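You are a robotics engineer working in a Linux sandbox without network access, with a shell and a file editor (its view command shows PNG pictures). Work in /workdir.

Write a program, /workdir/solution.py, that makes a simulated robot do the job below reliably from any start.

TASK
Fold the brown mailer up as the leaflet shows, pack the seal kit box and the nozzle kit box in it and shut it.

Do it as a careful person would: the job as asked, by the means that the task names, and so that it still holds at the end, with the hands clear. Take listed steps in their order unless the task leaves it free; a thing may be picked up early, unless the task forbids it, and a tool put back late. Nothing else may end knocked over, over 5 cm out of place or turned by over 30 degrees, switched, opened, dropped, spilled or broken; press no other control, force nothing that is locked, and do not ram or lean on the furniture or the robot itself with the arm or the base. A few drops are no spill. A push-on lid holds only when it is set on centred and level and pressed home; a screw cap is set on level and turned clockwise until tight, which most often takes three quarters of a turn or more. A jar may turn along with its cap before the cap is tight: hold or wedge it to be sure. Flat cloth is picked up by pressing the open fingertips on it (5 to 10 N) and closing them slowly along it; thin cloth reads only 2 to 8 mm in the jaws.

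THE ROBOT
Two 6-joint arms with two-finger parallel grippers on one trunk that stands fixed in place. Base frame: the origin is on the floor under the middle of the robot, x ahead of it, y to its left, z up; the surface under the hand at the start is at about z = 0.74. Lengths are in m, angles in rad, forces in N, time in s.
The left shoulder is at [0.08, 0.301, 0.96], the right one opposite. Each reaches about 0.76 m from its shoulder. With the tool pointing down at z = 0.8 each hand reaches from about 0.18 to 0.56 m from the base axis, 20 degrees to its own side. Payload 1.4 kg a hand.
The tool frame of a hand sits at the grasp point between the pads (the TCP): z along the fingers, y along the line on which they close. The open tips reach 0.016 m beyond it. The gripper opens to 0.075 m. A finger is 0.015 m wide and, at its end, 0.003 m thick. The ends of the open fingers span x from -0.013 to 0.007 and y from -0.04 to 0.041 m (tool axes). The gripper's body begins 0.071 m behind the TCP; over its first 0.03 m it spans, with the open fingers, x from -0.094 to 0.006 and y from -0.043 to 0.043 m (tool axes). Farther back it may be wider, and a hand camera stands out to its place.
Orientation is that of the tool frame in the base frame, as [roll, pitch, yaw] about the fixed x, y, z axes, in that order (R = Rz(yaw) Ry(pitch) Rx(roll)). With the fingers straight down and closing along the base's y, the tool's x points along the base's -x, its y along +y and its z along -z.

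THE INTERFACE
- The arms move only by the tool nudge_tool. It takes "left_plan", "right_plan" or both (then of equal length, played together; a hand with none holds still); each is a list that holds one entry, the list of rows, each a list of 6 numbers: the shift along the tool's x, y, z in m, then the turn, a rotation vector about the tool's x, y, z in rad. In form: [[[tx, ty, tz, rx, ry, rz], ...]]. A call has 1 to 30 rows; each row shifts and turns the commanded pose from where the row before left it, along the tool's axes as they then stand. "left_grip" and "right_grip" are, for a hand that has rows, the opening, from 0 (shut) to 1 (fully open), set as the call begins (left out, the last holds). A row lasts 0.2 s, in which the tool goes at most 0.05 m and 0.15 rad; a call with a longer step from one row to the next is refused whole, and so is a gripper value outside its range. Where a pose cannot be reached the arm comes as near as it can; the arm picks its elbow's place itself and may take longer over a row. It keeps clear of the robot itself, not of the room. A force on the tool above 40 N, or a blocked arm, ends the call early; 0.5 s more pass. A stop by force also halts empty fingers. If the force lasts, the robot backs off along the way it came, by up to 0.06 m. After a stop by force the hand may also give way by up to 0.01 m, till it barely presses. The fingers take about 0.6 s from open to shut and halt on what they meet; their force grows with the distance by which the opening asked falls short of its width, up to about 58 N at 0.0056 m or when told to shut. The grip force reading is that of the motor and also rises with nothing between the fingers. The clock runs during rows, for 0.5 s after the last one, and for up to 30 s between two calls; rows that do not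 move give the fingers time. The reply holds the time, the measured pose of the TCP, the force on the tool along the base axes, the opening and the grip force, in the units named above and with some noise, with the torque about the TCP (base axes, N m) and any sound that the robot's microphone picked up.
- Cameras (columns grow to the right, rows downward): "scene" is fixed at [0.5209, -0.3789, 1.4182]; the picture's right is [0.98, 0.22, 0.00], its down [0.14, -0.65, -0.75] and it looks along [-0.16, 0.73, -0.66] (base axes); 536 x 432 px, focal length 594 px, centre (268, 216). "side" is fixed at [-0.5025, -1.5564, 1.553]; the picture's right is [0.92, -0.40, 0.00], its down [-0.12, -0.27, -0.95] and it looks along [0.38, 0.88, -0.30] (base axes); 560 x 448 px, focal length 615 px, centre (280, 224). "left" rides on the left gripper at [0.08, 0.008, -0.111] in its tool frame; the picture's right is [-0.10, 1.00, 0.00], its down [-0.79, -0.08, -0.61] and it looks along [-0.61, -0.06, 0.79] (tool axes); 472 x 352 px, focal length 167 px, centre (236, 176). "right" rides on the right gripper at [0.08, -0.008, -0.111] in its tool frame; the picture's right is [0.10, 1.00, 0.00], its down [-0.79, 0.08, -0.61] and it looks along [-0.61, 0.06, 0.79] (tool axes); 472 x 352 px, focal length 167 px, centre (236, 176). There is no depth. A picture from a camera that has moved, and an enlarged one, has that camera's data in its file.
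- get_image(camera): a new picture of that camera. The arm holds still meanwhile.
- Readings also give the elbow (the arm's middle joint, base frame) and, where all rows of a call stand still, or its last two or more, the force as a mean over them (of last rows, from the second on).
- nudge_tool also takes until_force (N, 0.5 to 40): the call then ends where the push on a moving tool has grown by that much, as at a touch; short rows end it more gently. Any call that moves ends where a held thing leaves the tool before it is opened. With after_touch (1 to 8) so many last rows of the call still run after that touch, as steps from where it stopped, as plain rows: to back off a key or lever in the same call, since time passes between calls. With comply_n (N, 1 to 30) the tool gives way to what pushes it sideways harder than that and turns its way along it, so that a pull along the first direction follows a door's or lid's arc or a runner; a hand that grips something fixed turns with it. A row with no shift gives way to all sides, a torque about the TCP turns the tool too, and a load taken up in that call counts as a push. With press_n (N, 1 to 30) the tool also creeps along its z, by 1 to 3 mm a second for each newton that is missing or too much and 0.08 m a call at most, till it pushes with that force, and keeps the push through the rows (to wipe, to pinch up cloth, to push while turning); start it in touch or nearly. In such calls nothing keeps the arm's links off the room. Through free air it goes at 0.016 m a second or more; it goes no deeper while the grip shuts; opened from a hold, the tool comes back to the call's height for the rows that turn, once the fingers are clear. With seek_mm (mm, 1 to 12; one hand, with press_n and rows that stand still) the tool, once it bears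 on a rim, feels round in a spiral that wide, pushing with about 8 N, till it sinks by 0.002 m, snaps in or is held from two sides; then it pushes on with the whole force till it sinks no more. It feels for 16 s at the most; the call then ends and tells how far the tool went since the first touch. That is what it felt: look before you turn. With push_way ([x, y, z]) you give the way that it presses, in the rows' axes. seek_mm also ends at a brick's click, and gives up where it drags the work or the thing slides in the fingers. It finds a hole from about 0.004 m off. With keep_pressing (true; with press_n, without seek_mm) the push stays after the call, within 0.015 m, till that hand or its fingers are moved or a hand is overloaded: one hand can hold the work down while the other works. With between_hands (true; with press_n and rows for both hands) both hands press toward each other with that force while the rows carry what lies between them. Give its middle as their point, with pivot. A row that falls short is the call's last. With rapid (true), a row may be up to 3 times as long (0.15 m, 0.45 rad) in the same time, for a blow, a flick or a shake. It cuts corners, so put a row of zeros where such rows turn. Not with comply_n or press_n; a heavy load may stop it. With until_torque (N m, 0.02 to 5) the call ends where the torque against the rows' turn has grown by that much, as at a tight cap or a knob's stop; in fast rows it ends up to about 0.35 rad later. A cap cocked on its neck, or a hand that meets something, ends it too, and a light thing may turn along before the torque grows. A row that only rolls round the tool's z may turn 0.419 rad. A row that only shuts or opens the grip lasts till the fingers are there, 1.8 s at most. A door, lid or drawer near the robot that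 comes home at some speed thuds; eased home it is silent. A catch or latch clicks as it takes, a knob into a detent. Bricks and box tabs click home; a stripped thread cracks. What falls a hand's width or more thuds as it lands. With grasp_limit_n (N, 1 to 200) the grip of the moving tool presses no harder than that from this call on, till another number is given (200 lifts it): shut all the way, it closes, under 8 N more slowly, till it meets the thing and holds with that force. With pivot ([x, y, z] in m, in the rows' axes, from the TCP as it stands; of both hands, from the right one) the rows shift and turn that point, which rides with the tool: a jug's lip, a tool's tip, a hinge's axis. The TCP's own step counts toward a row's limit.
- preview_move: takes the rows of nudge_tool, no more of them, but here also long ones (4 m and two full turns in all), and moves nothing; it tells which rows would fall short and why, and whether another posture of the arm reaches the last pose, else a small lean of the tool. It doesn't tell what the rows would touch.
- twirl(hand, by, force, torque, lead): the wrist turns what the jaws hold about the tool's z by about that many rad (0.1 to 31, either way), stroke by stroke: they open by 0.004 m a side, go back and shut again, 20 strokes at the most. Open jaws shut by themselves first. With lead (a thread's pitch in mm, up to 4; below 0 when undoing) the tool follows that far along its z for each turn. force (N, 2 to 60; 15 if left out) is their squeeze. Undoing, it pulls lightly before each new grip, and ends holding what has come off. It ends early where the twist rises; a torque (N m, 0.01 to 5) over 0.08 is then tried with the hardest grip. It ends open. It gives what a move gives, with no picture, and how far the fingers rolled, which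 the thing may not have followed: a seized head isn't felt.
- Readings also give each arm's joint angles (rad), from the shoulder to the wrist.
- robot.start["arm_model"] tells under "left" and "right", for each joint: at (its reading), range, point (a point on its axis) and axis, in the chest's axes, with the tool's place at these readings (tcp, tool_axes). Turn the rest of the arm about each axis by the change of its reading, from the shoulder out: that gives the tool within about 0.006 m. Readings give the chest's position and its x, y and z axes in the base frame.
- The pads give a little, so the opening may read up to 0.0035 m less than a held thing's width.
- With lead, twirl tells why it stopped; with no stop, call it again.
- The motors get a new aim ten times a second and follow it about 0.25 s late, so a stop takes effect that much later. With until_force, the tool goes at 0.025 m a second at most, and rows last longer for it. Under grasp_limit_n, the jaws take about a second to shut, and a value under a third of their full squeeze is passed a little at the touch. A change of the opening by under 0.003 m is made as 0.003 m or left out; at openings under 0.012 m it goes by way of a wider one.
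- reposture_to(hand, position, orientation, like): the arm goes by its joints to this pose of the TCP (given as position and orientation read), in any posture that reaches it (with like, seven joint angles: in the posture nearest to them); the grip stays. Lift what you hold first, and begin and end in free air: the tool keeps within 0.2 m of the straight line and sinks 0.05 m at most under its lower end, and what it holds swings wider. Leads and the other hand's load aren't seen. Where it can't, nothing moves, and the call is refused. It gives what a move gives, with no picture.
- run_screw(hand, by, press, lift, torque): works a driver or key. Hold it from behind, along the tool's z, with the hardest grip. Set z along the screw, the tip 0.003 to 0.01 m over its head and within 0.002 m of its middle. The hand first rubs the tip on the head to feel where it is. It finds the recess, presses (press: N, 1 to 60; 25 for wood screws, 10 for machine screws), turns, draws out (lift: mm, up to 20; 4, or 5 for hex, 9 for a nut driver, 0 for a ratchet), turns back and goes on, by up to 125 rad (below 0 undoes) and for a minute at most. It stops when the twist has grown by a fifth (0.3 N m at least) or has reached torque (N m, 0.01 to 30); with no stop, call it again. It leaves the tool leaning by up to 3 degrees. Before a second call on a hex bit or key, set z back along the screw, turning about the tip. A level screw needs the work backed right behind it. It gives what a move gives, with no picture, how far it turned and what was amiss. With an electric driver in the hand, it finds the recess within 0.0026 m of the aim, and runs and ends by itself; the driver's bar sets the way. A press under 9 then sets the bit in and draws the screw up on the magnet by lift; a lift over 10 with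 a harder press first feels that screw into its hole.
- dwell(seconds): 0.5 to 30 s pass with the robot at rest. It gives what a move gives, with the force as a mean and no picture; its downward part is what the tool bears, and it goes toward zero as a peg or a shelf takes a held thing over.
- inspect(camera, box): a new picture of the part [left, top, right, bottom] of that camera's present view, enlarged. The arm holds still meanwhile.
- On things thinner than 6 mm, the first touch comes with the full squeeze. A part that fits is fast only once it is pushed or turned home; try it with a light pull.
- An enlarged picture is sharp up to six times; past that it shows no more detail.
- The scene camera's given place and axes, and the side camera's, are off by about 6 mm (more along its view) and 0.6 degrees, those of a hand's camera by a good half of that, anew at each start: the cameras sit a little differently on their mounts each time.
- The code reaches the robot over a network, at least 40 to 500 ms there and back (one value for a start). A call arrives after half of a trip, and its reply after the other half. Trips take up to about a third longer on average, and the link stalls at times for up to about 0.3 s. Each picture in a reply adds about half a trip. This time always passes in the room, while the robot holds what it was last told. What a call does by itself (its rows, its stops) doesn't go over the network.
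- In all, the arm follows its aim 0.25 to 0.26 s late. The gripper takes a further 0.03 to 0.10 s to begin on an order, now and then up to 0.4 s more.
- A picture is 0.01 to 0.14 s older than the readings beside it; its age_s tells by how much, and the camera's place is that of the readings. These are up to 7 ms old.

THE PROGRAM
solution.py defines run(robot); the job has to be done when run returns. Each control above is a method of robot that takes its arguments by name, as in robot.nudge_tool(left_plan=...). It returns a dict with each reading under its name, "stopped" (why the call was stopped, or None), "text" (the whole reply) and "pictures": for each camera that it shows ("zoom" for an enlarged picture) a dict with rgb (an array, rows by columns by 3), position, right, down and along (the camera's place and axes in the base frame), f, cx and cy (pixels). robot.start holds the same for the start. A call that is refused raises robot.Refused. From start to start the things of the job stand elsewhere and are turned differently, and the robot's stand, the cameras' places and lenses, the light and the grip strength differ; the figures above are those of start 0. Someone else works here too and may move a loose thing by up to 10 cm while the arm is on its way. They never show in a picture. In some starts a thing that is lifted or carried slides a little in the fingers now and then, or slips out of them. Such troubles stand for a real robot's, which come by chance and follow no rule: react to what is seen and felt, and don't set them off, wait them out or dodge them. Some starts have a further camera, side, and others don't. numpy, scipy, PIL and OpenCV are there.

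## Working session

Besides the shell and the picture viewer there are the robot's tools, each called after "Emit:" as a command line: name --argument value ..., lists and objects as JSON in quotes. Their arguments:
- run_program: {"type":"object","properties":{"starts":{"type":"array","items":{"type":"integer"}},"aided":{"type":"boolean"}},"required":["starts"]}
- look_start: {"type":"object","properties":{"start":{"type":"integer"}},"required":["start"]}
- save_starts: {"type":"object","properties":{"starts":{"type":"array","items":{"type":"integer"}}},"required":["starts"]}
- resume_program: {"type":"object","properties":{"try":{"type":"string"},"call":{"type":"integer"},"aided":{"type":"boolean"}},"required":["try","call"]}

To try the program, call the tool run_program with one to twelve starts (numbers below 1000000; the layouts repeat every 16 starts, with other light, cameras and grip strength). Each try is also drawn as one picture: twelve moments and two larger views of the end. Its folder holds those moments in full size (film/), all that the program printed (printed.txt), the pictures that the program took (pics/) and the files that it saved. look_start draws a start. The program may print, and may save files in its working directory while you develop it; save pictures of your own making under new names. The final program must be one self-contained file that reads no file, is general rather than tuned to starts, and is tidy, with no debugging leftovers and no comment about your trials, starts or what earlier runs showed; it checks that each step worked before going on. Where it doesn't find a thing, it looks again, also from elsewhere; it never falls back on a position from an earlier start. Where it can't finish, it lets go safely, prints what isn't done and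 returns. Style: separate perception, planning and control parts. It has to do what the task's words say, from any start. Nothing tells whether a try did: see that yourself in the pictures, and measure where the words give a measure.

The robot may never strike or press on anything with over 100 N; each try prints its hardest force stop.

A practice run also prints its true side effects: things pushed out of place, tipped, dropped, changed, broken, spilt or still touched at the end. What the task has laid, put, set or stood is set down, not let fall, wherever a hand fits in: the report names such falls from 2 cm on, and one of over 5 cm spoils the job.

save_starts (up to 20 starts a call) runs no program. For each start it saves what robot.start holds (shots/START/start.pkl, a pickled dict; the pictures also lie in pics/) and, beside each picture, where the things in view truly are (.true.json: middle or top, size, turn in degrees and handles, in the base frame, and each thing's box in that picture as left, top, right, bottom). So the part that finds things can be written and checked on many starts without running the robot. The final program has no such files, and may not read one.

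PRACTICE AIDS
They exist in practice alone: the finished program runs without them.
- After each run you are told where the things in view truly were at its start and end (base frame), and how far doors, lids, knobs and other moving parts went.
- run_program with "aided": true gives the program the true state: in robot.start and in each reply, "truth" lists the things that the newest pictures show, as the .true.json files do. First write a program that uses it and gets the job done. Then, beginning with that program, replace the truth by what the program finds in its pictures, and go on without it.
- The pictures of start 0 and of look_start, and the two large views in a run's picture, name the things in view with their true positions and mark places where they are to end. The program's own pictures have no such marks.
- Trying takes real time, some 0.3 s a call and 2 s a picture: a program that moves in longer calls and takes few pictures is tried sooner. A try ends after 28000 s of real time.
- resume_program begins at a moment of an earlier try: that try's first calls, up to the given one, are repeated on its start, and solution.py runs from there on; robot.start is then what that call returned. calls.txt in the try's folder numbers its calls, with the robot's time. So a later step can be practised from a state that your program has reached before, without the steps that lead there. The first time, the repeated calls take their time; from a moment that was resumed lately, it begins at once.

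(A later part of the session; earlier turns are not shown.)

View /workdir/runs/107_start200/film.png

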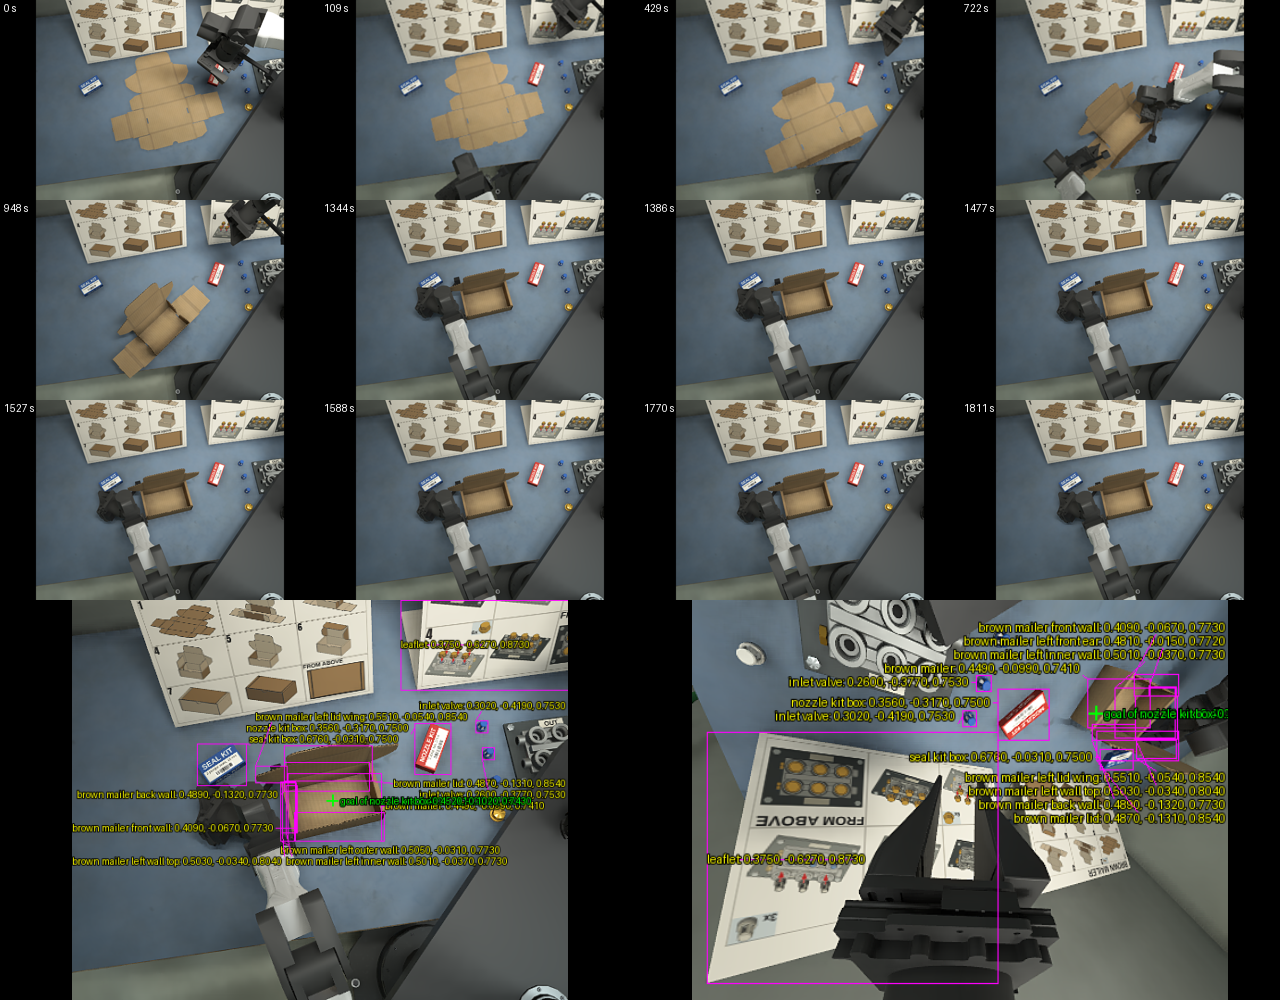

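```bash
cd /workdir && cat p/j_job.py | grep -v '#D$'
```

```text
# ======================================================================================
# The job
# ======================================================================================

def stages(kits):
    """The steps in their order, in groups that can be made without moving the mailer."""
    seal, nozzle = kits
    ears = [Ear(name + " ear") for name in ("left back", "right back", "right front", "left front")]
    return [[Roll("front", WALL_HEIGHT, (-60, -40, 40, 60))],
            [Roll("tuck", TUCK_END - TUCK_Y, (-35, 0, 35)), Hoist(), Crease("front"), Crease("back")],
            ears + [Rock("left"), Rock("right"), Stand(), Wrap("left"), Seat("left"), Wrap("right"), Seat("right")],
            [Drag(seal)], [Pack(seal, 0)], [Drag(nozzle)], [Pack(nozzle, seal.size[2])],
            [Wing("left wing"), Wing("right wing")], [Tuck(), Shut()]]


class Job:
    def __init__(self, robot):
        self.arms = Arms(robot)
        self.eyes, self.kits = Eyes(self.arms), kit_boxes()
        self.scene = Scene(None, dict.fromkeys(CREASES, 0.0), None)
        self.hands = Hands(self.arms, self.eyes, self.scene)
        self.placed, self.lies_flat = None, True        # where the mailer was put for the work in hand, and whether it lies well
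        self.to_do = [step.name for stage in stages(self.kits) for step in stage]

    def sight(self, hand):
        """Looks at the flat blank to learn where a hand truly is. Gives the view, if it served."""
        model = self.arms.models[hand]
        view = self.eyes.view(hand, self.scene.points(), (15, 4) if len(model.sightings) < 3 else (8, 1.5))
        if not locate_camera(view, self.scene.mailer):
            return []
        self.arms.calibrate(hand, model.sightings + [(self.arms.joints(hand), view.camera)])
        return [view]

    def find_blank(self):
        """Finds the flat blank from where the cameras are, and makes a first, wary map of the table."""
        arms, eyes, scene = self.arms, self.eyes, self.scene
        views = {name: eyes.view(name, None, (15, 4) if name in HANDS else (10, 1.5)) for name in ("scene",) + HANDS}
        blank, score = find_blank([views["scene"]])
        if score < .6:
            blank, score = find_blank(views.values())
        located = [name for name, view in views.items() if locate_camera(view, blank)]
        eyes.scene_camera = views["scene"].camera
        for hand in HANDS:
            arms.calibrate(hand, [(arms.joints(hand), views[hand].camera)] if hand in located else [])
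        rough = Ground.around(*bare_table(views.values(), blank, [], Ground.CELL))
        under_arms = np.any([Ground.within(np.vstack(arms.points(hand)), 40) for hand in HANDS], 0)
        scene.mailer, scene.bare = blank, Ground(np.clip(rough.heights, 35, np.where(under_arms, 110, 300)), rough.table)
        return bool(located)

    def calibrate(self):
        """Looks at the blank from all round with each hand. Gives the views if they agree with each other."""
        arms, eyes, scene, views = self.arms, self.eyes, self.scene, []
        for hand in HANDS:
            self.hands.park(OTHER[hand])
            for number, tool in enumerate(survey_poses(hand, arms.models[hand].mount, self.hands.router(hand), scene.mailer, 7)):
                try:
                    arms.travel(hand, tool, FULL_OPENING, scene)
                except Trouble:
                    continue
                views += self.sight(hand) + ([eyes.view(hand)] if number % 3 == 2 else [])
        self.hands.park_both()
        close, last = eyes.view("scene", scene.points(), (10, 1.5)), self.sight("left") + self.sight("right")
        steady = all(len(model.misfits) > 5 and np.median(model.misfits) < 2.5 for model in arms.models.values())
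        if not (steady and last and locate_camera(close, scene.mailer)):
            return None
        eyes.scene_camera = close.camera
        return views + self.views()

    def survey(self):
        """Finds the flat blank, calibrates the cameras and the arms on it, finds the kit boxes and maps the table."""
        arms, eyes, scene = self.arms, self.eyes, self.scene
        for _ in range(4):
            views = self.find_blank() and self.calibrate()
            if views:
                break
            self.hands.park_both()
        else:
            raise Trouble("the flat mailer is not in sight")
        change = frame_error(arms.models)
        eyes.scene_camera, scene.mailer = change @ eyes.scene_camera, change @ scene.mailer
        for view in views:
            view.camera = change @ view.camera
        for hand, model in arms.models.items():
            arms.calibrate(hand, [(q, change @ camera) for q, camera in model.sightings])
        for hand in HANDS:
            scene.bare = Ground.around(*bare_table(views, scene.mailer, [], Ground.CELL))
            with suppress(Trouble):
                views += self.views_round(hand, on_table(300, scene.mailer[1, 3] - MIRROR[hand] * 400, 180), 4)
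        self.hands.park_both()
        for kit in self.kits:
            self.find_kit(kit, views)
        scene.bare, scene.kits = Ground.around(*bare_table(views, scene.mailer, self.kits, Ground.CELL)), list(self.kits)

    def views(self, points=None):
        return [self.eyes.view(name, points) for name in ("scene",) + HANDS]

    def close_views(self, kit, place):
        points = apply(place, kit.corners * 1.4)
        return [self.eyes.view(name, points) for name in self.eyes.facing(points)]

    def spot(self, kit, place, views=None):
        """Looks closely for a kit box near this pose. Tells whether it is there."""
        views = views or self.close_views(kit, place)
        found = fit_kit(kit, views, place)
        kit.place = kit.place if found is None else found
        return found is not None

    def views_round(self, hand, place, count):
        """Pictures of the table round a place, from one pose of a hand after another."""
        self.hands.park(OTHER[hand])
        for tool in survey_poses(hand, self.arms.models[hand].mount, self.hands.router(hand), place, count):
            self.arms.travel(hand, tool, FULL_OPENING, self.scene)
            yield self.eyes.view(hand)

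    def find_kit(self, kit, views):
        """Finds a kit box on the table, in these pictures or else from elsewhere."""
        def found(views):
            return any(self.spot(kit, place) for place in kit_candidates(kit, views))

        if found(views):
            return
        place = self.scene.mailer if kit.place is None else kit.place
        for hand in sorted(HANDS, key=lambda hand: np.linalg.norm(SHOULDER[hand] - place_of(place))):
            with suppress(Trouble):
                if any(found([view, self.eyes.view("scene")]) for view in self.views_round(hand, place, 3)):
                    return
        raise Trouble(f"the {kit.name} is not in sight")

    def find_mailer(self, guesses, loose, slope):
        """Finds how the mailer lies and how far its creases are bent, near these guesses or else farther off and from elsewhere.

        A mailer that shows only roughly from everywhere is taken to have come to rest on something.
        """
        scene, fits = self.scene, []
        for attempt, slope in enumerate((slope, slope, 48, 27, 40)):
            self.hands.park_both(slope)
            views = self.views(np.vstack([apply(mailer, card_points(angles)) for mailer, angles in guesses[:2]]))
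            fit, shapes = fit_mailer(views, guesses, loose), [angles for _, angles in guesses]
            self.lies_flat = fit.agreement > (.78 if attempt else .88) and fit.count > 120
            if self.lies_flat:
                break
            fits.append(fit)
            if fit.agreement < .6:
                views = self.views()
                fit = max((fit_mailer(views, [(place, angles) for angles in shapes], loose)
                           for place in search_mailer(views, shapes[0], scene.mailer)),
                          key=lambda fit: fit.agreement)
            scene.mailer, guesses = fit.mailer, [(fit.mailer, angles) for angles in shapes + [fit.angles]]
            loose = [name for name in CREASES if name in loose or attempt and name in unlocked(fit.angles)]
        else:
            fit = max(fits, key=lambda fit: round(fit.agreement, 1) * (fit.count > 120))
            if fit.agreement < .6 or fit.count <= 120:
                raise Trouble("the mailer is not in sight")
        scene.mailer, scene.angles = fit.mailer, fit.angles | dict.fromkeys(locked(fit.angles), 90.0)

    def look(self, step, before):
        """Finds what has come of a step that was begun with the mailer at `before`."""
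        scene, states = self.scene, [step.angles, *step.options[0].states, {**step.angles, **step.outcome()}]
        if isinstance(step, (Wrap, Seat)) and self.arms.clicks:
            heard = dict.fromkeys((step.side + " top", step.side + " inner"), 90.0)
            scene.angles, *states = (state | heard for state in (scene.angles, *states))
        guesses = [(scene.mailer, scene.angles)] + [(before @ state.get("place", np.eye(4)), state) for state in states]
        self.find_mailer(guesses, [name for name in CREASES if np.ptp([state[name] for state in states]) > 10], step.SLOPE)
        if isinstance(step, (Drag, Pack)) and not self.spot(step.kit, step.kit.place):
            self.find_kit(step.kit, self.views())
        if isinstance(step, Pack) and step.kit.lies_in(scene.mailer):
            scene.kits.remove(step.kit)
        views = [self.eyes.view("scene")] if scene.kits else []
        for kit in scene.kits:
            if kit_gone(kit, views) and not self.spot(kit, kit.place):
                self.find_kit(kit, self.views())

    def check(self, hand, kit=None):
        """With a hand poised, makes sure that the mailer, or else this kit box, is where it was when the step was planned."""
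        scene = self.scene
        if kit:
            planned, views = kit.place, self.close_views(kit, kit.place)
            seen = self.spot(kit, planned, views)
            if max(np.divide(apart(planned, kit.place), (20, 15))) > 1 or not seen and kit_gone(kit, views):
                raise Trouble(f"the {kit.name} has been moved")
            return
        views = [self.eyes.view(name, scene.points()) for name in ("scene", OTHER[hand])]
        fit = CardFit(views, scene.mailer, scene.angles, (20, 5)).refine((8, 5, 4, 3))
        if carry_length(fit.mailer, scene.mailer) > 7 if fit.agreement > .6 else mailer_gone(scene.mailer, scene.angles, views):
            raise Trouble("the mailer has been moved")

    def attempt(self, step, choice):
        """Makes a step and looks at what came of it. Tells whether it went as planned."""
        before = self.scene.mailer
        try:
            self.hands.make(step, choice, self.check)
            made = True
        except Trouble as trouble:
            print(f"{step.name}: {trouble}")
            self.hands.let_go()
            made = False
        self.look(step, before)
        failed = [(OTHER[choice.hand], choice.hold)] if choice.hold and not made else []
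        failed += [] if made and step.done(self.scene) else [(choice.hand, choice.stroke)]
        self.scene.failures += [(hand, before @ strokes.tools[0, 0]) for hand, strokes in failed]
        return made

    def move_mailer(self, goal):
        """Slides the mailer to a place, with a new grip as often as it takes."""
        scene = self.scene
        for _ in range(8):
            way = find_slide(scene, goal) if carry_length(scene.mailer, goal) > 14 else None
            if way is None:
                return
            kinds = ([Lead] if has_handle(scene) else []) + ([] if locked(scene.angles) else [Shove])
            leads = (kind(inverse(scene.mailer) @ way[:count], angles=dict(scene.angles)) for kind in kinds
                     for count in (15, 12, 9, 6, 4))
            lead, choice = next(((lead, choice) for lead in leads if (choice := lead.choose(scene)) and choice.cost < 4), (None, None))
            if not lead:
                raise Trouble("no arm can move the mailer")
            self.attempt(lead, choice)

    def make_room(self, steps, stay):
        """Moves the mailer to where as many as possible of these steps can be made."""
        steps = in_turn(steps, dict(self.scene.angles))
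        for count, tightest in sorted({(len(steps), 1), ((len(steps) + 1) // 2, 1), (1, 1)}, reverse=True) + [(1, 1.25), (1, 1.5)]:
            place = find_place(steps[:count], self.scene, stay, tightest)
            if place is not None:
                return self.move_mailer(place)
        raise Trouble("there is no room for it")

    def prepare(self, steps, review):
        """The first of these steps, planned for the mailer as it is, and the way to make it.

        The mailer's place is reviewed if asked, if the step can hardly be made there, or if the mailer has strayed from it.
        """
        def plan():
            step = replace(steps[0], angles=dict(self.scene.angles))
            return step, step.choose(self.scene) if self.lies_flat else None

        step, choice = plan()
        if choice and choice.cost < 8 and not review and carry_length(self.placed, self.scene.mailer) < 25:
            return step, choice
        try:
            self.make_room(steps, stay=bool(choice))
        except Trouble as trouble:
            print(f"{steps[0].name}: {trouble}")
            self.find_mailer([(self.scene.mailer, self.scene.angles)], unlocked(self.scene.angles), Step.SLOPE)
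        self.placed, self.lies_flat = self.scene.mailer, True
        return plan()

    def see_to(self, steps):
        """Makes the first of these steps, as often as it takes till it is seen to be done."""
        scene, step = self.scene, steps[0]
        made, scene.failures, self.arms.effort = step.SHOWS, [], 1.0
        for attempt in itertools.count():
            if made and step.done(scene):
                return
            if attempt == step.ATTEMPTS:
                raise Trouble(f"{step.name} did not work")
            earlier = next((earlier for earlier in step.needs() if not earlier.done(scene)), None)
            if earlier:
                self.see_to([earlier])
                self.placed = None
                continue
            step, choice = self.prepare(steps, review=self.placed is None or attempt % 3 == 2)
            if choice:
                made = self.attempt(step, choice) or step.SHOWS

    def work(self, stage):
        self.placed = None
        for number in range(len(stage)):
            self.see_to(stage[number:])
            self.to_do.pop(0)


def run(robot):
    job = Job(robot)
    try:
        job.survey()
        for stage in stages(job.kits):
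            job.work(stage)
        print("The mailer is folded, packed and shut.")
    except Exception as trouble:
        print(f"Stopped: {trouble}. Not done: {', '.join(job.to_do)}.")
        with suppress(Exception):
            job.hands.let_go()
    with suppress(Exception):
        job.hands.park_both()
```

View /workdir/runs/107_start209/film.png

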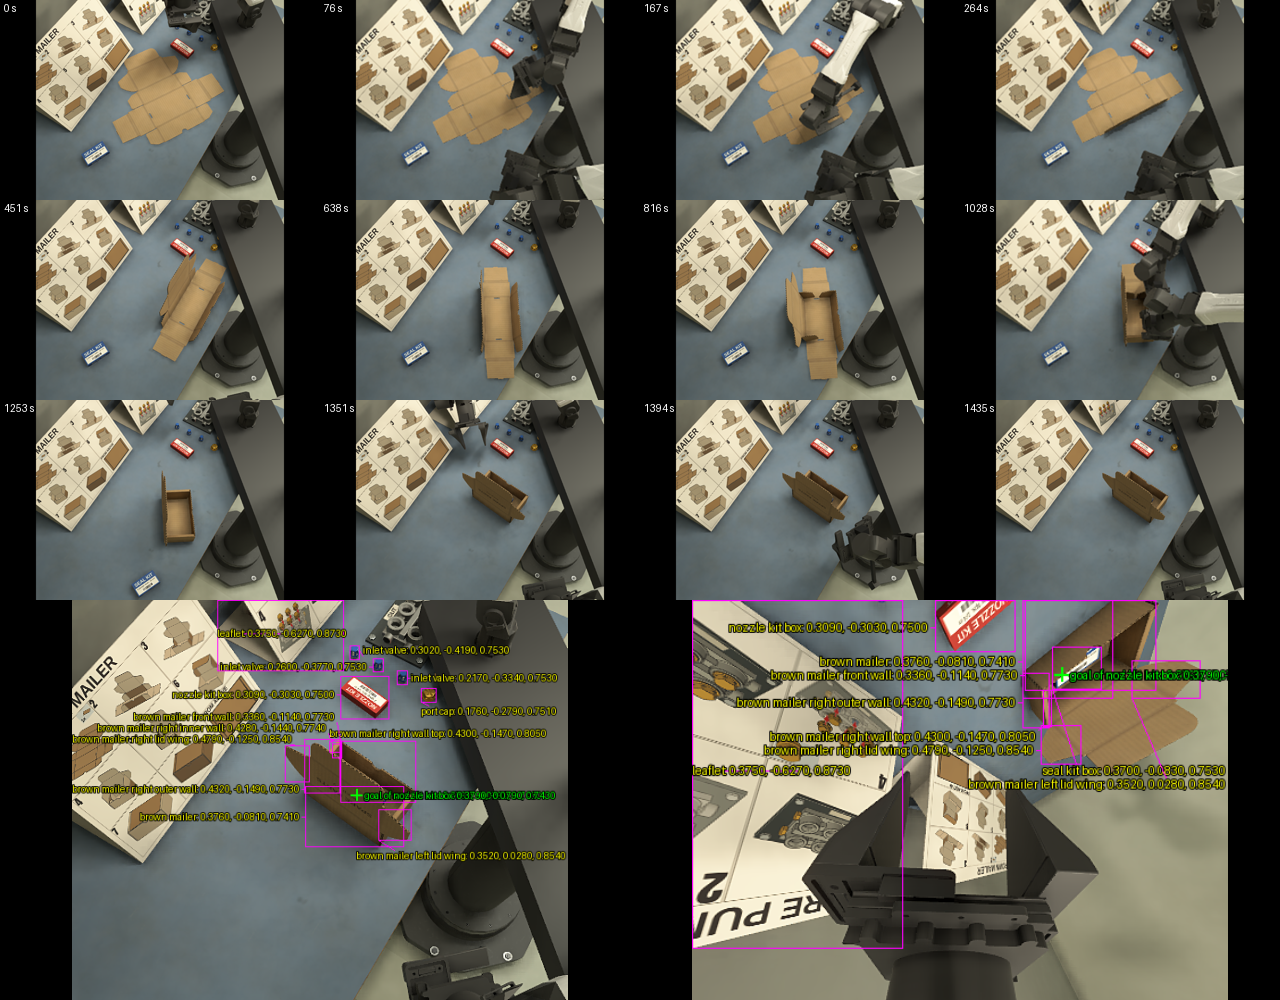

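View /workdir/runs/107_start204/film.png

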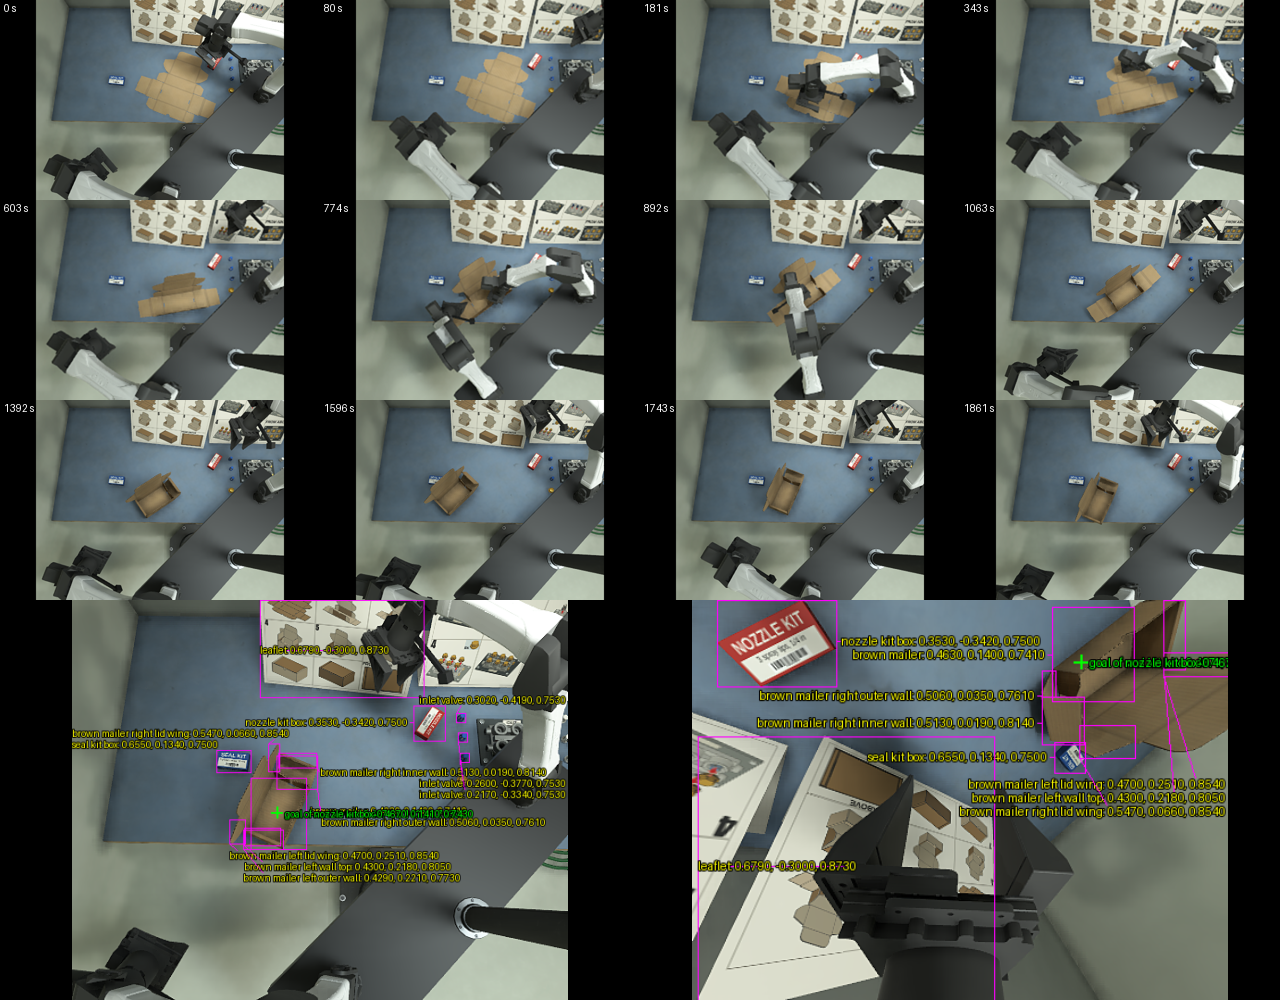

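```bash
cd /workdir && cat p/h_control.py | grep -v '#D$'; grep -n "^class \|^def " p/f_plan.py p/e_see.py
```

```text
# ======================================================================================
# Control
# ======================================================================================

TO_TCP = pose(-TCP_TO_TIP * Z)


def row_between(a, b):
    """The step from one pose of a hand to another, in the robot's terms."""
    change = inverse(a @ TO_TCP) @ b @ TO_TCP
    return [*(place_of(change) / 1000).tolist(), *to_rotvec(change).tolist()]


def short_of(a, b, distance, angle):
    """The pose on the way from a to b that is short of b by so much."""
    shift, swing = np.minimum(np.divide((distance, angle), np.maximum(apart(a, b), 1e-3)), 1)
    return pose(place_of(blend(b, a, shift)), blend(b, a, swing))


class Barred(Trouble):
    """The robot will not let an arm go where it was sent."""


@dataclass
class Way:
    """A true pose for a hand in the base frame, with the force that its point `at` is to exert there and a moment (N mm)."""
    tool: np.ndarray
    force: np.ndarray = field(default_factory=lambda: np.zeros(3))
    at: np.ndarray = field(default_factory=lambda: np.zeros(3))
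    moment: np.ndarray = field(default_factory=lambda: np.zeros(3))

    def toward(self, other, t):
        return Way(blend(self.tool, other.tool, t), self.force + t * (other.force - self.force),
                   self.at + t * (other.at - self.at), self.moment + t * (other.moment - self.moment))


class Arms:
    """Moves the hands along true poses and keeps the newest readings."""
    MOST_FORCE = 22

    def __init__(self, robot):
        self.robot, self.reading, self.clicks = robot, robot.start, 0
        self.effort = 1.0       # the share of the most force that is used; it is eased whenever the robot stops an arm
        self.models = {hand: ArmModel(hand, inverse(self.read(hand)) @ picture_pose(robot.start["pictures"][hand]))
                       for hand in HANDS}
        self.aim, self.rests = {hand: self.read(hand) for hand in HANDS}, dict.fromkeys(HANDS, 1)
        self.last = {hand: Way(self.tool(hand)) for hand in HANDS}
        self.grips = {hand: self.opening(hand) for hand in HANDS}

    def call(self, name, **arguments):
        try:
            reply = getattr(self.robot, name)(**arguments)
        except self.robot.Refused as reason:
            raise Trouble(f"{name} was refused: {reason}") from None
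        self.clicks += sum("click" in line for line in reply["text"].splitlines() if line.startswith("heard"))
        if "left_position" in reply:
            self.reading = reply
        return reply

    def read(self, hand):
        axes = Rotation.from_euler("xyz", self.reading[hand + "_orientation"]).as_matrix()
        return pose(np.multiply(self.reading[hand + "_position"], 1000), axes) @ inverse(TO_TCP)

    def joints(self, hand):
        return solve(hand, self.read(hand))

    def tool(self, hand):
        return self.models[hand].tool(self.joints(hand))

    def calibrate(self, hand, sightings):
        """Fits an arm's model to these sightings, and works out anew where its hand was last sent."""
        self.models[hand].fit(sightings)
        self.last[hand] = Way(self.models[hand].tool(solve(hand, self.aim[hand])))

    def opening(self, hand):
        return self.reading[hand + "_gripper_width"] * 1000

    def points(self, hand):
        return arm_points(*(arm_parts(hand, solve(hand, tool), self.opening(hand)) for tool in (self.tool(hand), self.aim[hand])))

    def wait(self, seconds):
        self.call("dwell", seconds=seconds)

    def move(self, ways, step=8, swing=7, rest=0, openings=None, **options):
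        """Leads each hand through its list of ways, by `step` mm and `swing` degrees a row at the most."""
        rows = {hand: [] for hand in ways}
        for number in range(max(map(len, ways.values()))):
            goals = {hand: path[min(number, len(path) - 1)] for hand, path in ways.items()}
            count = 1 + int(max(max(*np.divide(apart(self.last[hand].tool, goal.tool), (step, swing)),
                                    np.linalg.norm(goal.force - self.last[hand].force) / 5) for hand, goal in goals.items()))
            for hand, goal in goals.items():
                rows[hand] += [self.last[hand].toward(goal, (k + 1) / count) for k in range(count)]
                self.last[hand] = goal
        rows = {hand: path + path[-1:] * rest for hand, path in rows.items()}
        grips = {hand + "_grip": float(np.clip(width / FULL_OPENING, 0, 1)) for hand, width in (openings or {}).items()}
        self.grips.update(openings or {})
        self.play(rows, grips, options)

    def play(self, rows, grips, options):
        """Sends the rows, and follows what the robot makes of them. A push may fall short of its force, but no move of its pose."""
        done, total, slips = 0, max(map(len, rows.values())), 0
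        while done < total:
            aims = {hand: list(itertools.accumulate(path[done:done + 30], partial(self.next_aim, hand), initial=self.aim[hand]))
                    for hand, path in rows.items()}
            plans = {hand + "_plan": [[row_between(a, b) for a, b in zip(path, path[1:])]] for hand, path in aims.items()}
            reply = self.call("nudge_tool", **plans, **grips, **options)
            barred = re.findall(r"(left|right) hand out of reach.*?row (\d+).*?short by ([\d.]+) m and ([\d.]+) rad", reply["text"])
            count, grips = min([30, total - done] + [int(row) for _, row, _, _ in barred]), {}
            self.aim.update({hand: path[count] for hand, path in aims.items()})
            if reply["stopped"]:
                self.aim, self.rests = {hand: self.read(hand) for hand in HANDS}, dict.fromkeys(HANDS, 0)
                slipped = "left the tool" in reply["stopped"] and re.search(r"row (\d+)", reply["stopped"])
                if not slipped or slips == 3:
                    self.give_up(Trouble(f"a move ended early: {reply['stopped']}"))
                done, total, slips = done + int(slipped[1]) - 1, total + 2, slips + 1
                rows = {hand: (rows.get(hand, []) + [self.last[hand]] * total)[:total] for hand in HANDS}
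                continue
            done += count
            for hand, _, metres, rad in barred:
                self.aim[hand], self.rests[hand] = short_of(*aims[hand][count - 1:count + 1],
                                                            1000 * float(metres), np.degrees(float(rad))), 1
                if rows[hand][done - 1].force.any():
                    self.ease()
                elif float(metres) > .008 or float(rad) > .08:
                    self.give_up(Barred("an arm could not follow its way"))

    def ease(self):
        self.effort = max(.86 * self.effort, .6)

    def give_up(self, trouble):
        self.ease()
        self.last = {hand: Way(self.tool(hand)) for hand in HANDS}
        raise trouble

    def settle(self, hand):
        """In free air a hand rests about where it is told to. That puts right the note of its aim, which every stop upsets."""
        self.rests[hand] = 1 if carry_length(self.aim[hand], self.read(hand)) > 9 else self.rests[hand] + 1
        self.aim[hand] = blend(self.aim[hand], self.read(hand), max(1 / self.rests[hand], .12))

    def next_aim(self, hand, aim, way):
        """The pose to be commanded after this one, a row's step toward a way."""
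        force = way.force / max(np.linalg.norm(way.force) / self.MOST_FORCE / self.effort, 1)
        goal = forward(hand, command_for(hand, self.models[hand].command(way.tool), force, way.at, way.moment, self.effort))
        shift, swing = np.reshape(row_between(aim, goal), (2, 3))
        shift, swing = shift * 49 / max(np.linalg.norm(shift), .049), swing * .149 / max(np.linalg.norm(swing), .149)
        return aim @ TO_TCP @ pose(shift, from_rotvec(swing)) @ inverse(TO_TCP)

    def grip(self, hand, opening, force=200, rest=3):
        self.move({hand: [self.last[hand]]}, rest=rest, openings={hand: opening}, grasp_limit_n=force)

    def travel(self, hand, goal, opening, scene, load=None):
        """Takes a hand through free air to a pose. Where the robot bars the way, it tries a wider one."""
        for wary in (0, 12):
            with suppress(Barred):
                return self.follow_route(hand, goal, opening, scene, load, wary)
        return self.follow_route(hand, goal, opening, scene, load, 25)

    def follow_route(self, hand, goal, opening, scene, load, wary):
        """The hand's opening changes on the way, unless it carries a load."""
        def router(width):
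            return Router(hand, width, scene, self.points(OTHER[hand]), load, wary)

        def withdraw(width):
            corners = router(width).way_out(solve(hand, self.last[hand].tool))
            if len(corners) > 1:
                self.move({hand: [Way(forward(hand, q)) for q in corners[1:]]}, step=12)

        q = solve(hand, self.last[hand].tool)
        if joint_margin(q) < .06:
            self.move({hand: [Way(forward(hand, np.clip(q, JOINT_LOW + (.07, .07, .6, .07, .07, .07), JOINT_HIGH - .07)))]})
        withdraw(self.opening(hand))
        self.settle(hand)
        if not load and abs(opening - self.opening(hand)) > 3:
            withdraw(max(opening, self.opening(hand)))
            self.grip(hand, opening, rest=2)
        through, arrive = router(opening).route(solve(hand, self.last[hand].tool), solve(hand, goal))
        self.move({hand: thin_out(list(through), 25, 7)}, step=25)
        self.settle(hand)
        if len(arrive) > 1:
            self.move({hand: [Way(tool) for tool in arrive[1:]]}, step=10)


def thin_out(tools, step, swing):
    """Ways through just as many of the poses as keep them within a row of each other."""
    kept = [tools[0]]
    for before, tool in zip(tools, tools[1:]):
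        if max(np.divide(apart(kept[-1], tool), (step, swing))) >= 1 and kept[-1] is not before:
            kept.append(before)
    return [Way(tool) for tool in kept + [tools[-1]]]


def picture_pose(picture):
    u, _, v = np.linalg.svd(np.c_[picture["right"], picture["down"], picture["along"]])
    return pose(np.multiply(picture["position"], 1000), u @ v)


class Eyes:
    """Takes pictures, and knows where the cameras truly are."""

    def __init__(self, arms):
        self.arms, self.lenses = arms, arms.robot.start["pictures"]
        self.scene_camera, self.casts = picture_pose(self.lenses["scene"]), {name: Cast() for name in self.lenses}

    def camera(self, name):
        return self.arms.models[name].camera(self.arms.joints(name)) if name in HANDS else self.scene_camera

    def facing(self, points):
        """The cameras that have most of these points in their picture."""
        local = apply(inverse(self.scene_camera), points)
        lens = self.lenses["scene"]
        shares = {"scene": (np.abs(local[:, :2] / local[:, 2:]) * lens["f"] < (lens["cx"], lens["cy"])).all(1).mean()}
        shares.update({hand: in_sight(self.camera(hand), points, self.arms.opening(hand)) for hand in HANDS})
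        return [name for name, share in shares.items() if share > .5]

    def view(self, name, points=None, spread=None):
        """A camera's picture, enlarged round these points if they fill little of it."""
        lens, box = self.lenses[name], None
        if points is not None:
            size, local = vec(*lens["rgb"].shape[1::-1]), apply(inverse(self.camera(name)), points)
            pixels = np.clip((lens["cx"], lens["cy"]) + lens["f"] * local[:, :2] / np.maximum(local[:, 2:], 1), 0, size)
            half = size * max((np.ptp(pixels, axis=0) / size).max() / 2 + 30 * lens["f"] / np.abs(local[:, 2]).mean() / size[1], .09)
            if half[0] < .42 * size[0]:
                middle = np.clip((pixels.min(0) + pixels.max(0)) / 2, half, size - half)
                box = np.rint(np.r_[middle - half, middle + half]).astype(int).tolist()
        if box:
            picture = self.arms.call("inspect", camera=name, box=box)["pictures"]["zoom"]
        else:
            picture = self.arms.call("get_image", camera=name)["pictures"][name]
        return View(picture, self.camera(name), spread or ((1, .2) if name in HANDS else (.3, .02)), self.casts[name])


p/f_plan.py:5:class Ground:
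p/f_plan.py:65:def blocks(*things):
p/f_plan.py:71:class Scene:
p/f_plan.py:90:def carry_length(a, b):
p/f_plan.py:96:def above_trunk(points):
p/f_plan.py:100:def beside_columns(points):
p/f_plan.py:105:def room_clearance(parts, ground, wary=0):
p/f_plan.py:113:def arm_gap(parts, other, touching=True):
p/f_plan.py:120:class Router:
p/f_plan.py:218:class Strokes:
p/f_plan.py:267:def card_room(strokes, slack):
p/f_plan.py:286:def clear_of_card(strokes, slack=0):
p/f_plan.py:291:def mostly_clear_of_card(strokes):
p/f_plan.py:300:def within_reach(strokes, hand, mailer):
p/f_plan.py:305:def pressing_parts(hand, q, opening, press):
p/f_plan.py:310:def clear_of_room(strokes, hand, scene):
p/f_plan.py:318:def arm_clear_of_card(strokes, hand, scene):
p/f_plan.py:326:def feasible(strokes, hand, scene):
p/f_plan.py:335:def rough_cost(strokes, hand, places, ground):
p/f_plan.py:349:def swept_points(strokes, hand, mailer, until=None):
p/f_plan.py:355:def clear_of_arm(strokes, hand, mailer, other_arm):
p/f_plan.py:363:class Choice:
p/f_plan.py:379:def cheapest(choices):
p/f_plan.py:384:class Step:
p/f_plan.py:450:def in_sight(cameras, points, opening=0):
p/f_plan.py:458:def free_poses(hand, low, high, most_lean, count):
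p/f_plan.py:465:def survey_poses(hand, mount, router, blank, count):
p/f_plan.py:481:def lookout(hand, mount, router, target, watcher, slope):
p/e_see.py:8:class Cast:
p/e_see.py:25:def unburnt(red, green, blue, cast):
p/e_see.py:33:class View:
p/e_see.py:85:def map_cells(cell, low=(-200, -900), high=(1100, 900)):
p/e_see.py:90:def match_outline(evidence, cells, outline_at, yaws):
p/e_see.py:102:def draw_map(outlines, cell, yaw, reach):
p/e_see.py:111:def nudged(camera, change):
p/e_see.py:119:def blank_map(cell, yaw=0.0):
p/e_see.py:123:def find_blank(views):
p/e_see.py:130:class Rims:
p/e_see.py:165:def gap_to_card(poses, eye, points):
p/e_see.py:178:class CardFit:
p/e_see.py:280:class Edges:
p/e_see.py:291:def locked(angles):
p/e_see.py:298:def unlocked(angles):
p/e_see.py:302:def fit_shape(views, guesses, loose):
p/e_see.py:328:def fit_mailer(views, guesses, loose):
p/e_see.py:338:def follow_lid(views, mailer, guesses):
p/e_see.py:349:def search_mailer(views, angles, near):
p/e_see.py:361:def locate_camera(view, blank):
p/e_see.py:380:class Kit:
p/e_see.py:406:def kit_boxes():
p/e_see.py:411:def kit_candidates(kit, views, count=5):
p/e_see.py:423:def fit_kit(kit, views, place):
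p/e_see.py:444:def kit_gone(kit, views):
p/e_see.py:450:def mailer_gone(mailer, angles, views):
p/e_see.py:458:def bare_table(views, blank, kits, cell):
p/e_see.py:472:def ceilings(views, seen, cell):
```

```bash
cd /workdir && sed -n 65,216p p/f_plan.py | grep -v '#D$'; sed -n 450,505p p/f_plan.py| grep -v '#D$'; sed -n 378,456p p/e_see.py | grep -v '#D$'
```

```text
def blocks(*things):
    """Things, each given by points on it, as a key for the map that has them on it."""
    return tuple(tuple(map(tuple, points[ConvexHull(points).vertices].round())) for points in things)


@dataclass
class Scene:
    """The mailer's pose and crease angles, the kit boxes that are not yet in it, and the bare surroundings."""
    mailer: np.ndarray
    angles: dict
    bare: Ground
    kits: list = field(default_factory=list)
    failures: list = field(default_factory=list)        # hands, each with a pose from which the present step has failed

    @property
    def ground(self):
        return self.bare.with_blocks(blocks(*(kit.outline for kit in self.kits)))

    def points(self):
        return apply(self.mailer, card_points(self.angles))

    def without(self, kit):
        return replace(self, kits=[other for other in self.kits if other is not kit])


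def carry_length(a, b):
    """One measure for how far apart two poses are."""
    distance, angle = apart(a, b)
    return np.hypot(distance, 3 * angle)


def above_trunk(points):
    return np.maximum(points[..., 0] - TRUNK_FRONT, points[..., 2] - TRUNK_TOP).min(-1) - 20


def beside_columns(points):
    """The room between these points and the columns that carry the shoulders."""
    return np.hypot(points[..., 0] - SHOULDER["left"][0], np.abs(points[..., 1]) - SHOULDER["left"][1]).min(-1) - 95


def room_clearance(parts, ground, wary=0):
    """Room left between an arm and the table, the things on it and the robot's own trunk, columns and mast."""
    fingers, palm, wrist, forearm = parts_points(parts[:2]), *(parts_points([part]) for part in parts[2:])
    every, hand = np.concatenate([fingers, palm, wrist, forearm], -2), np.concatenate([fingers, palm], -2)
    return np.min([above_trunk(every) - wary, beside_columns(hand), np.hypot(every[..., 0], every[..., 1]).min(-1) - 70,
                   every[..., fingers.shape[-2]:, 2].min(-1) - TABLE_Z - 4, ground.clearance(every)], 0)


def arm_gap(parts, other, touching=True):
    """Room left between an arm and the points of the other one, beyond what the robot insists on and, if asked, between the hands."""
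    hand, told_hand, arm = other
    gaps = [parts_distance(parts[3:], told_hand) - 32, parts_distance(parts[:3], arm) - 32, parts_distance(parts[3:], arm) - 50]
    return np.min(gaps + ([parts_distance(parts[:2], hand) - 12, parts_distance(parts[2:3], hand) - 22] if touching else []), 0)


class Router:
    """Finds ways through free air for one arm while everything else stands still."""
    ROOM = 12

    def __init__(self, hand, opening, scene, other_arm, load=None, wary=0):
        """`wary` is the further room to leave to the robot's own body and other arm."""
        self.hand, self.opening, self.ground, self.other_arm = hand, opening, scene.ground, other_arm
        self.card, self.load, self.wary = scene.points(), load, wary
        self.random = np.random.default_rng(wary)

    def clearance(self, q, stride=3):
        parts = arm_parts(self.hand, q, self.opening)
        room = [parts_distance(parts, self.card[::stride]) - BOARD / 2, room_clearance(parts, self.ground, self.wary) + 8,
                arm_gap(parts, self.other_arm) + 8 - self.wary, place_of(parts[2][1])[..., 2] - TABLE_Z,
                np.where(joint_margin(q) > .05, np.inf, -100)]
        if self.load:
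            solid, grip = self.load
            places = parts[2][1] @ grip
            points = apply(places, solid.points)
            room += [solid.distance(places, self.card[::stride]), self.ground.clearance(points),
                     points[..., 2].min(-1) - TABLE_Z]
        return np.min(room, 0)

    def way_out(self, q, bends=2):
        """Corner points of the way from a tight place into free air that keeps the most room, in few straight pieces."""
        tool, steps = forward(self.hand, q), np.arange(0, 160, 6.0)
        here = self.clearance(q[None], 1)[0]
        if here > self.ROOM + 3:
            return [q]
        ways = vec(*[(0, 0, -1)] + [way for way in itertools.product((0, 1, -1), (0, 1, -1), (-3, -1.2, -.3)) if any(way[:2])])
        ways = np.vstack([unit(ways) @ tool[:3, :3].T, Z])
        paths = solve(self.hand, pose(ways[:, None] * steps[:, None]) @ tool)
        room = np.array([self.clearance(path, 1) for path in paths])
        least = np.minimum.accumulate(np.c_[room[:, 1], room[:, 1:]], 1)
        score = np.minimum(least - here, 2) - .004 * steps - .1 * np.linalg.norm(ways - ways[0], axis=1)[:, None]
        usable = least > min(here - 1.5, 3)
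        done = usable & (room > self.ROOM + 3)
        if done.any():
            return [q, paths.reshape(-1, 6)[np.where(done, score, -np.inf).argmax()]]
        usable[:, :2] = False
        if not bends or not usable.any():
            raise Trouble(f"the {self.hand} hand has no clear way in or out")
        return [q] + self.way_out(paths.reshape(-1, 6)[np.where(usable, score + room + .05 * steps, -np.inf).argmax()], bends - 1)

    @staticmethod
    def line(a, b):
        return np.linspace(a, b, int(np.abs((b - a) * (5, 5, 4, 3, 2.5, 1.2)).sum() * 6) + 2)

    def free(self, a, b):
        return self.clearance(self.line(a, b)).min() > self.ROOM

    def connect(self, start, goal):
        """Corner points of a way between two postures, found by growing a tree from each."""
        if self.free(start, goal):
            return [start, goal]
        trees = [[(start, None)], [(goal, None)]]
        for attempt in range(1200):
            aim = start + self.random.random() * (goal - start) + self.random.normal(0, .25 + attempt / 1500, 6)
            ends = []
            for tree in trees[::1 if attempt % 2 else -1]:
                near = min(tree, key=lambda node: np.abs(node[0] - aim).sum())
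                line = self.line(near[0], aim)
                reached = np.argmin(np.r_[self.clearance(line)[1:] > self.ROOM, False])
                if not reached:
                    break
                tree.append((line[reached], near))
                ends.append(line[reached])
                aim = ends[0]
            if len(ends) == 2 and np.allclose(*ends):
                return self.shorten(self.branch(trees[0][-1])[::-1] + self.branch(trees[1][-1])[1:])
        raise Trouble(f"the {self.hand} arm has no clear way")

    @staticmethod
    def branch(node):
        return [node[0]] + (Router.branch(node[1]) if node[1] else [])

    def shorten(self, corners):
        for _ in range(3):
            points = [p for a, b in zip(corners, corners[1:]) for p in np.linspace(a, b, 3, endpoint=False)] + corners[-1:]
            corners, at = points[:1], 0
            while at < len(points) - 1:
                at = next((k for k in range(len(points) - 1, at + 1, -1) if self.free(points[at], points[k])), at + 1)
                corners.append(points[at])
        return corners

    def route(self, start, goal):
        """Hand poses for the way through free air, and for the way in to the goal."""
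        leave, arrive = self.way_out(start), self.way_out(goal)[::-1]
        corners = self.connect(leave[-1], arrive[0])
        through = leave + [q for a, b in zip(corners, corners[1:]) for q in self.line(a, b)[1:]]
        return forward(self.hand, np.array(through)), forward(self.hand, np.array(arrive))


# ======================================================================================
# Planning: choosing among ways to make a stroke
# ======================================================================================

def in_sight(cameras, points, opening=0):
    """The share of these points that a hand's camera sees past its own fingers."""
    local = apply(inverse(cameras), points)
    across, down = np.moveaxis(local[..., :2] / np.maximum(local[..., 2:], 1), -1, 0)
    lowest = np.select([np.abs(across) > .95, np.abs(across) < opening / 280], [.6, .35], -.14)
    return ((np.abs(across) < 1.3) & (down > -1) & (down < lowest)).mean(-1)


def free_poses(hand, low, high, most_lean, count):
    """Hand poses of all sorts within a box that the arm reaches easily."""
    random, (axes, _) = np.random.default_rng(0), attitudes(most_lean)
    tools = pose(random.uniform(low, high, (count, 3)), random.choice(axes, count))
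    return tools[joint_margin(solve(hand, tools)) > .16]


def survey_poses(hand, mount, router, blank, count):
    """Poses, as unlike each other as can be, from which a hand's camera sees much of the flat blank."""
    outline = apply(blank, OUTLINES[1:].reshape(-1, 3)[::3])
    middle = (outline.mean(0) * 2 + (380, 0, TABLE_Z)) / 3
    tools = free_poses(hand, (250, middle[1] - 230, TABLE_Z + 75), middle + (170, 230, 190), 50, 12000)
    tools = tools[np.argsort(-in_sight(tools @ mount, outline) +
                             np.linalg.norm(place_of(tools) - middle, axis=1) / 1500)[:len(tools) // 5]]
    tools = tools[router.clearance(solve(hand, tools)) > 23]
    if len(tools) < count:
        raise Trouble(f"the {hand} hand cannot look at the blank")
    q, chosen = solve(hand, tools) * (2.5, 1.5, 1.2, 1.2, 1.2, .7), [0]
    while len(chosen) < count:
        chosen.append(np.linalg.norm(q[:, None] - q[chosen], axis=-1).min(1).argmax())
    return tools[sorted(chosen, key=lambda number: q[number, 5])]


def lookout(hand, mount, router, target, watcher, slope):
    """A pose at its own side from which a hand's camera looks down on these points without hiding them from the watcher."""
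    middle, height = (target.min(0) + target.max(0)) / 2, TABLE_Z + np.interp(slope, (15, 36), (40, 110))
    aside = middle[1] - MIRROR[hand] * 440
    tools = free_poses(hand, (210, aside - 110, height), (480, aside + 110, height + 130), 40, 12000)
    eyes = place_of(tools @ mount) - middle
    cost = (6 * (1 - in_sight(tools @ mount, target[::len(target) // 30 + 1])) + ((np.linalg.norm(eyes, axis=1) - 480) / 120) ** 2 +
            ((np.degrees(np.arcsin(unit(eyes)[:, 2])) - slope) / (.4 * slope)) ** 2 + 2 * (1 + tools[:, 2, 2]) +
            (solve(hand, tools)[:, 5] / 2) ** 2)
    tools, cost = tools[np.argsort(cost)[:400]], np.sort(cost)[:400]
    q, target = solve(hand, tools), target[::len(target) // 60 + 1]
    parts, sight_lines = arm_parts(hand, q, FULL_OPENING), np.linspace(target, target + 520 * unit(watcher - target), 14).reshape(-1, 3)
    cost += np.where(router.clearance(q) > 23, 0, np.inf) + 4 * (parts_distance(parts, sight_lines) < 12)
    cost += sum(weight * router.ground.threat(parts_points(parts), overhang) for overhang, weight in ((30, 6), (60, 1.5)))
    if not np.isfinite(cost).any():
        raise Trouble(f"the {hand} arm has no place to wait")
    return tools[cost.argmin()]



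@dataclass(eq=False)
class Kit:
    """A box to be packed. Its frame lies in the middle of its bottom, x along its length."""
    name: str
    size: tuple
    colour: callable        # tells which pixels of a view have the box's colour
    place: np.ndarray = None

    @property
    def corners(self):
        length, width, height = self.size
        return block((-length / 2, -width / 2, 0), (length / 2, width / 2, height))

    @property
    def outline(self):
        return apply(self.place, self.corners)

    def lies_in(self, mailer):
        return bool((np.abs(apply(inverse(mailer), self.outline)[:, :2]) < (OUTER_X, HALF_DEPTH + 5)).all())

    def evidence(self, view):
        own = self.colour(view)
        label = view.white & (cv2.dilate(own.astype(np.uint8), np.ones((3, 3)), iterations=1 + int(view.f / 40)) > 0)
        solid = ndimage.binary_fill_holes(cv2.morphologyEx((own | label).astype(np.uint8), cv2.MORPH_CLOSE, np.ones((3, 3))))
        return np.where(solid, 1, -.1 - view.table).astype(np.float32)


def kit_boxes():
    return [Kit("seal kit box", (85, 48, 20), lambda view: (view.warmth < -.5) & (view.light > 3)),
            Kit("nozzle kit box", (95, 42, 20), lambda view: view.tint < -.14)]


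def kit_candidates(kit, views, count=5):
    """Poses at which a kit box may lie flat on the table, the likeliest first."""
    cells, outline = map_cells(2.5), cv2.convexHull(kit.corners[:, :2].astype(np.float32))[:, 0]
    evidence = np.array([view.from_above(kit.evidence(view), cells, kit.size[2]) * view.steepness(cells) for view in views])
    evidence = evidence.sum(0) / np.maximum(np.abs(evidence).sum(0), 1)
    for _ in range(count):
        place, score = match_outline(evidence, cells, partial(draw_map, [outline], 2.5, reach=70), range(0, 180, 15))
        if score > .1:
            yield place
        evidence[np.linalg.norm(cells - place_of(place)[:2], axis=-1) < 50] = 0


def fit_kit(kit, views, place):
    """The pose nearby at which the box's outline best covers its colours, or None if no picture bears it out. Card may hide it in part."""
    def overlap(place, shown):
        return sum(view.covered(image, apply(place, kit.corners)[None], view.camera) for view, image in shown)

    def share(view, image):
        inside, around = (view.covered(np.maximum(image, 0), apply(place, kit.corners * scale)[None], view.camera)
                          for scale in (1, (1.5, 1.9, 1)))
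        return (2 * inside - around) / max(view.covered(np.float32(~view.card), apply(place, kit.corners)[None], view.camera), 3000)

    shown = [(view, kit.evidence(view)) for view in views]
    for steps in ((8, 4), (2, 1, .5)):
        for step in steps:
            moves = [np.eye(4)] + [move for k in (-2, -1, 1, 2) for move in (pose(k * step * X), pose(k * step * Y), turn(Z, k * step))]
            for _ in range(4):
                place = max((place @ move for move in moves), key=lambda place: overlap(place, shown))
        shown = [pair for pair in shown if share(*pair) > .6]
    return place if shown else None


def kit_gone(kit, views):
    """Whether a picture shows the bare table where the box should be."""
    solids = apply(kit.place, kit.corners * .8)[None]
    return any(view.covered(view.table.astype(np.float32), solids, view.camera) > 500 for view in views)


def mailer_gone(mailer, angles, views):
    """Whether a picture shows the bare table where the card should be."""
    poses = panel_poses(angles)
    solids = [apply(mailer @ poses[name], np.c_[panel.outline, np.full(len(panel.outline), BOARD / 2)])
              for name, panel in PANELS.items()]
    return any(view.covered(view.table.astype(np.float32), solids, view.camera) > 1800 for view in views)
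```

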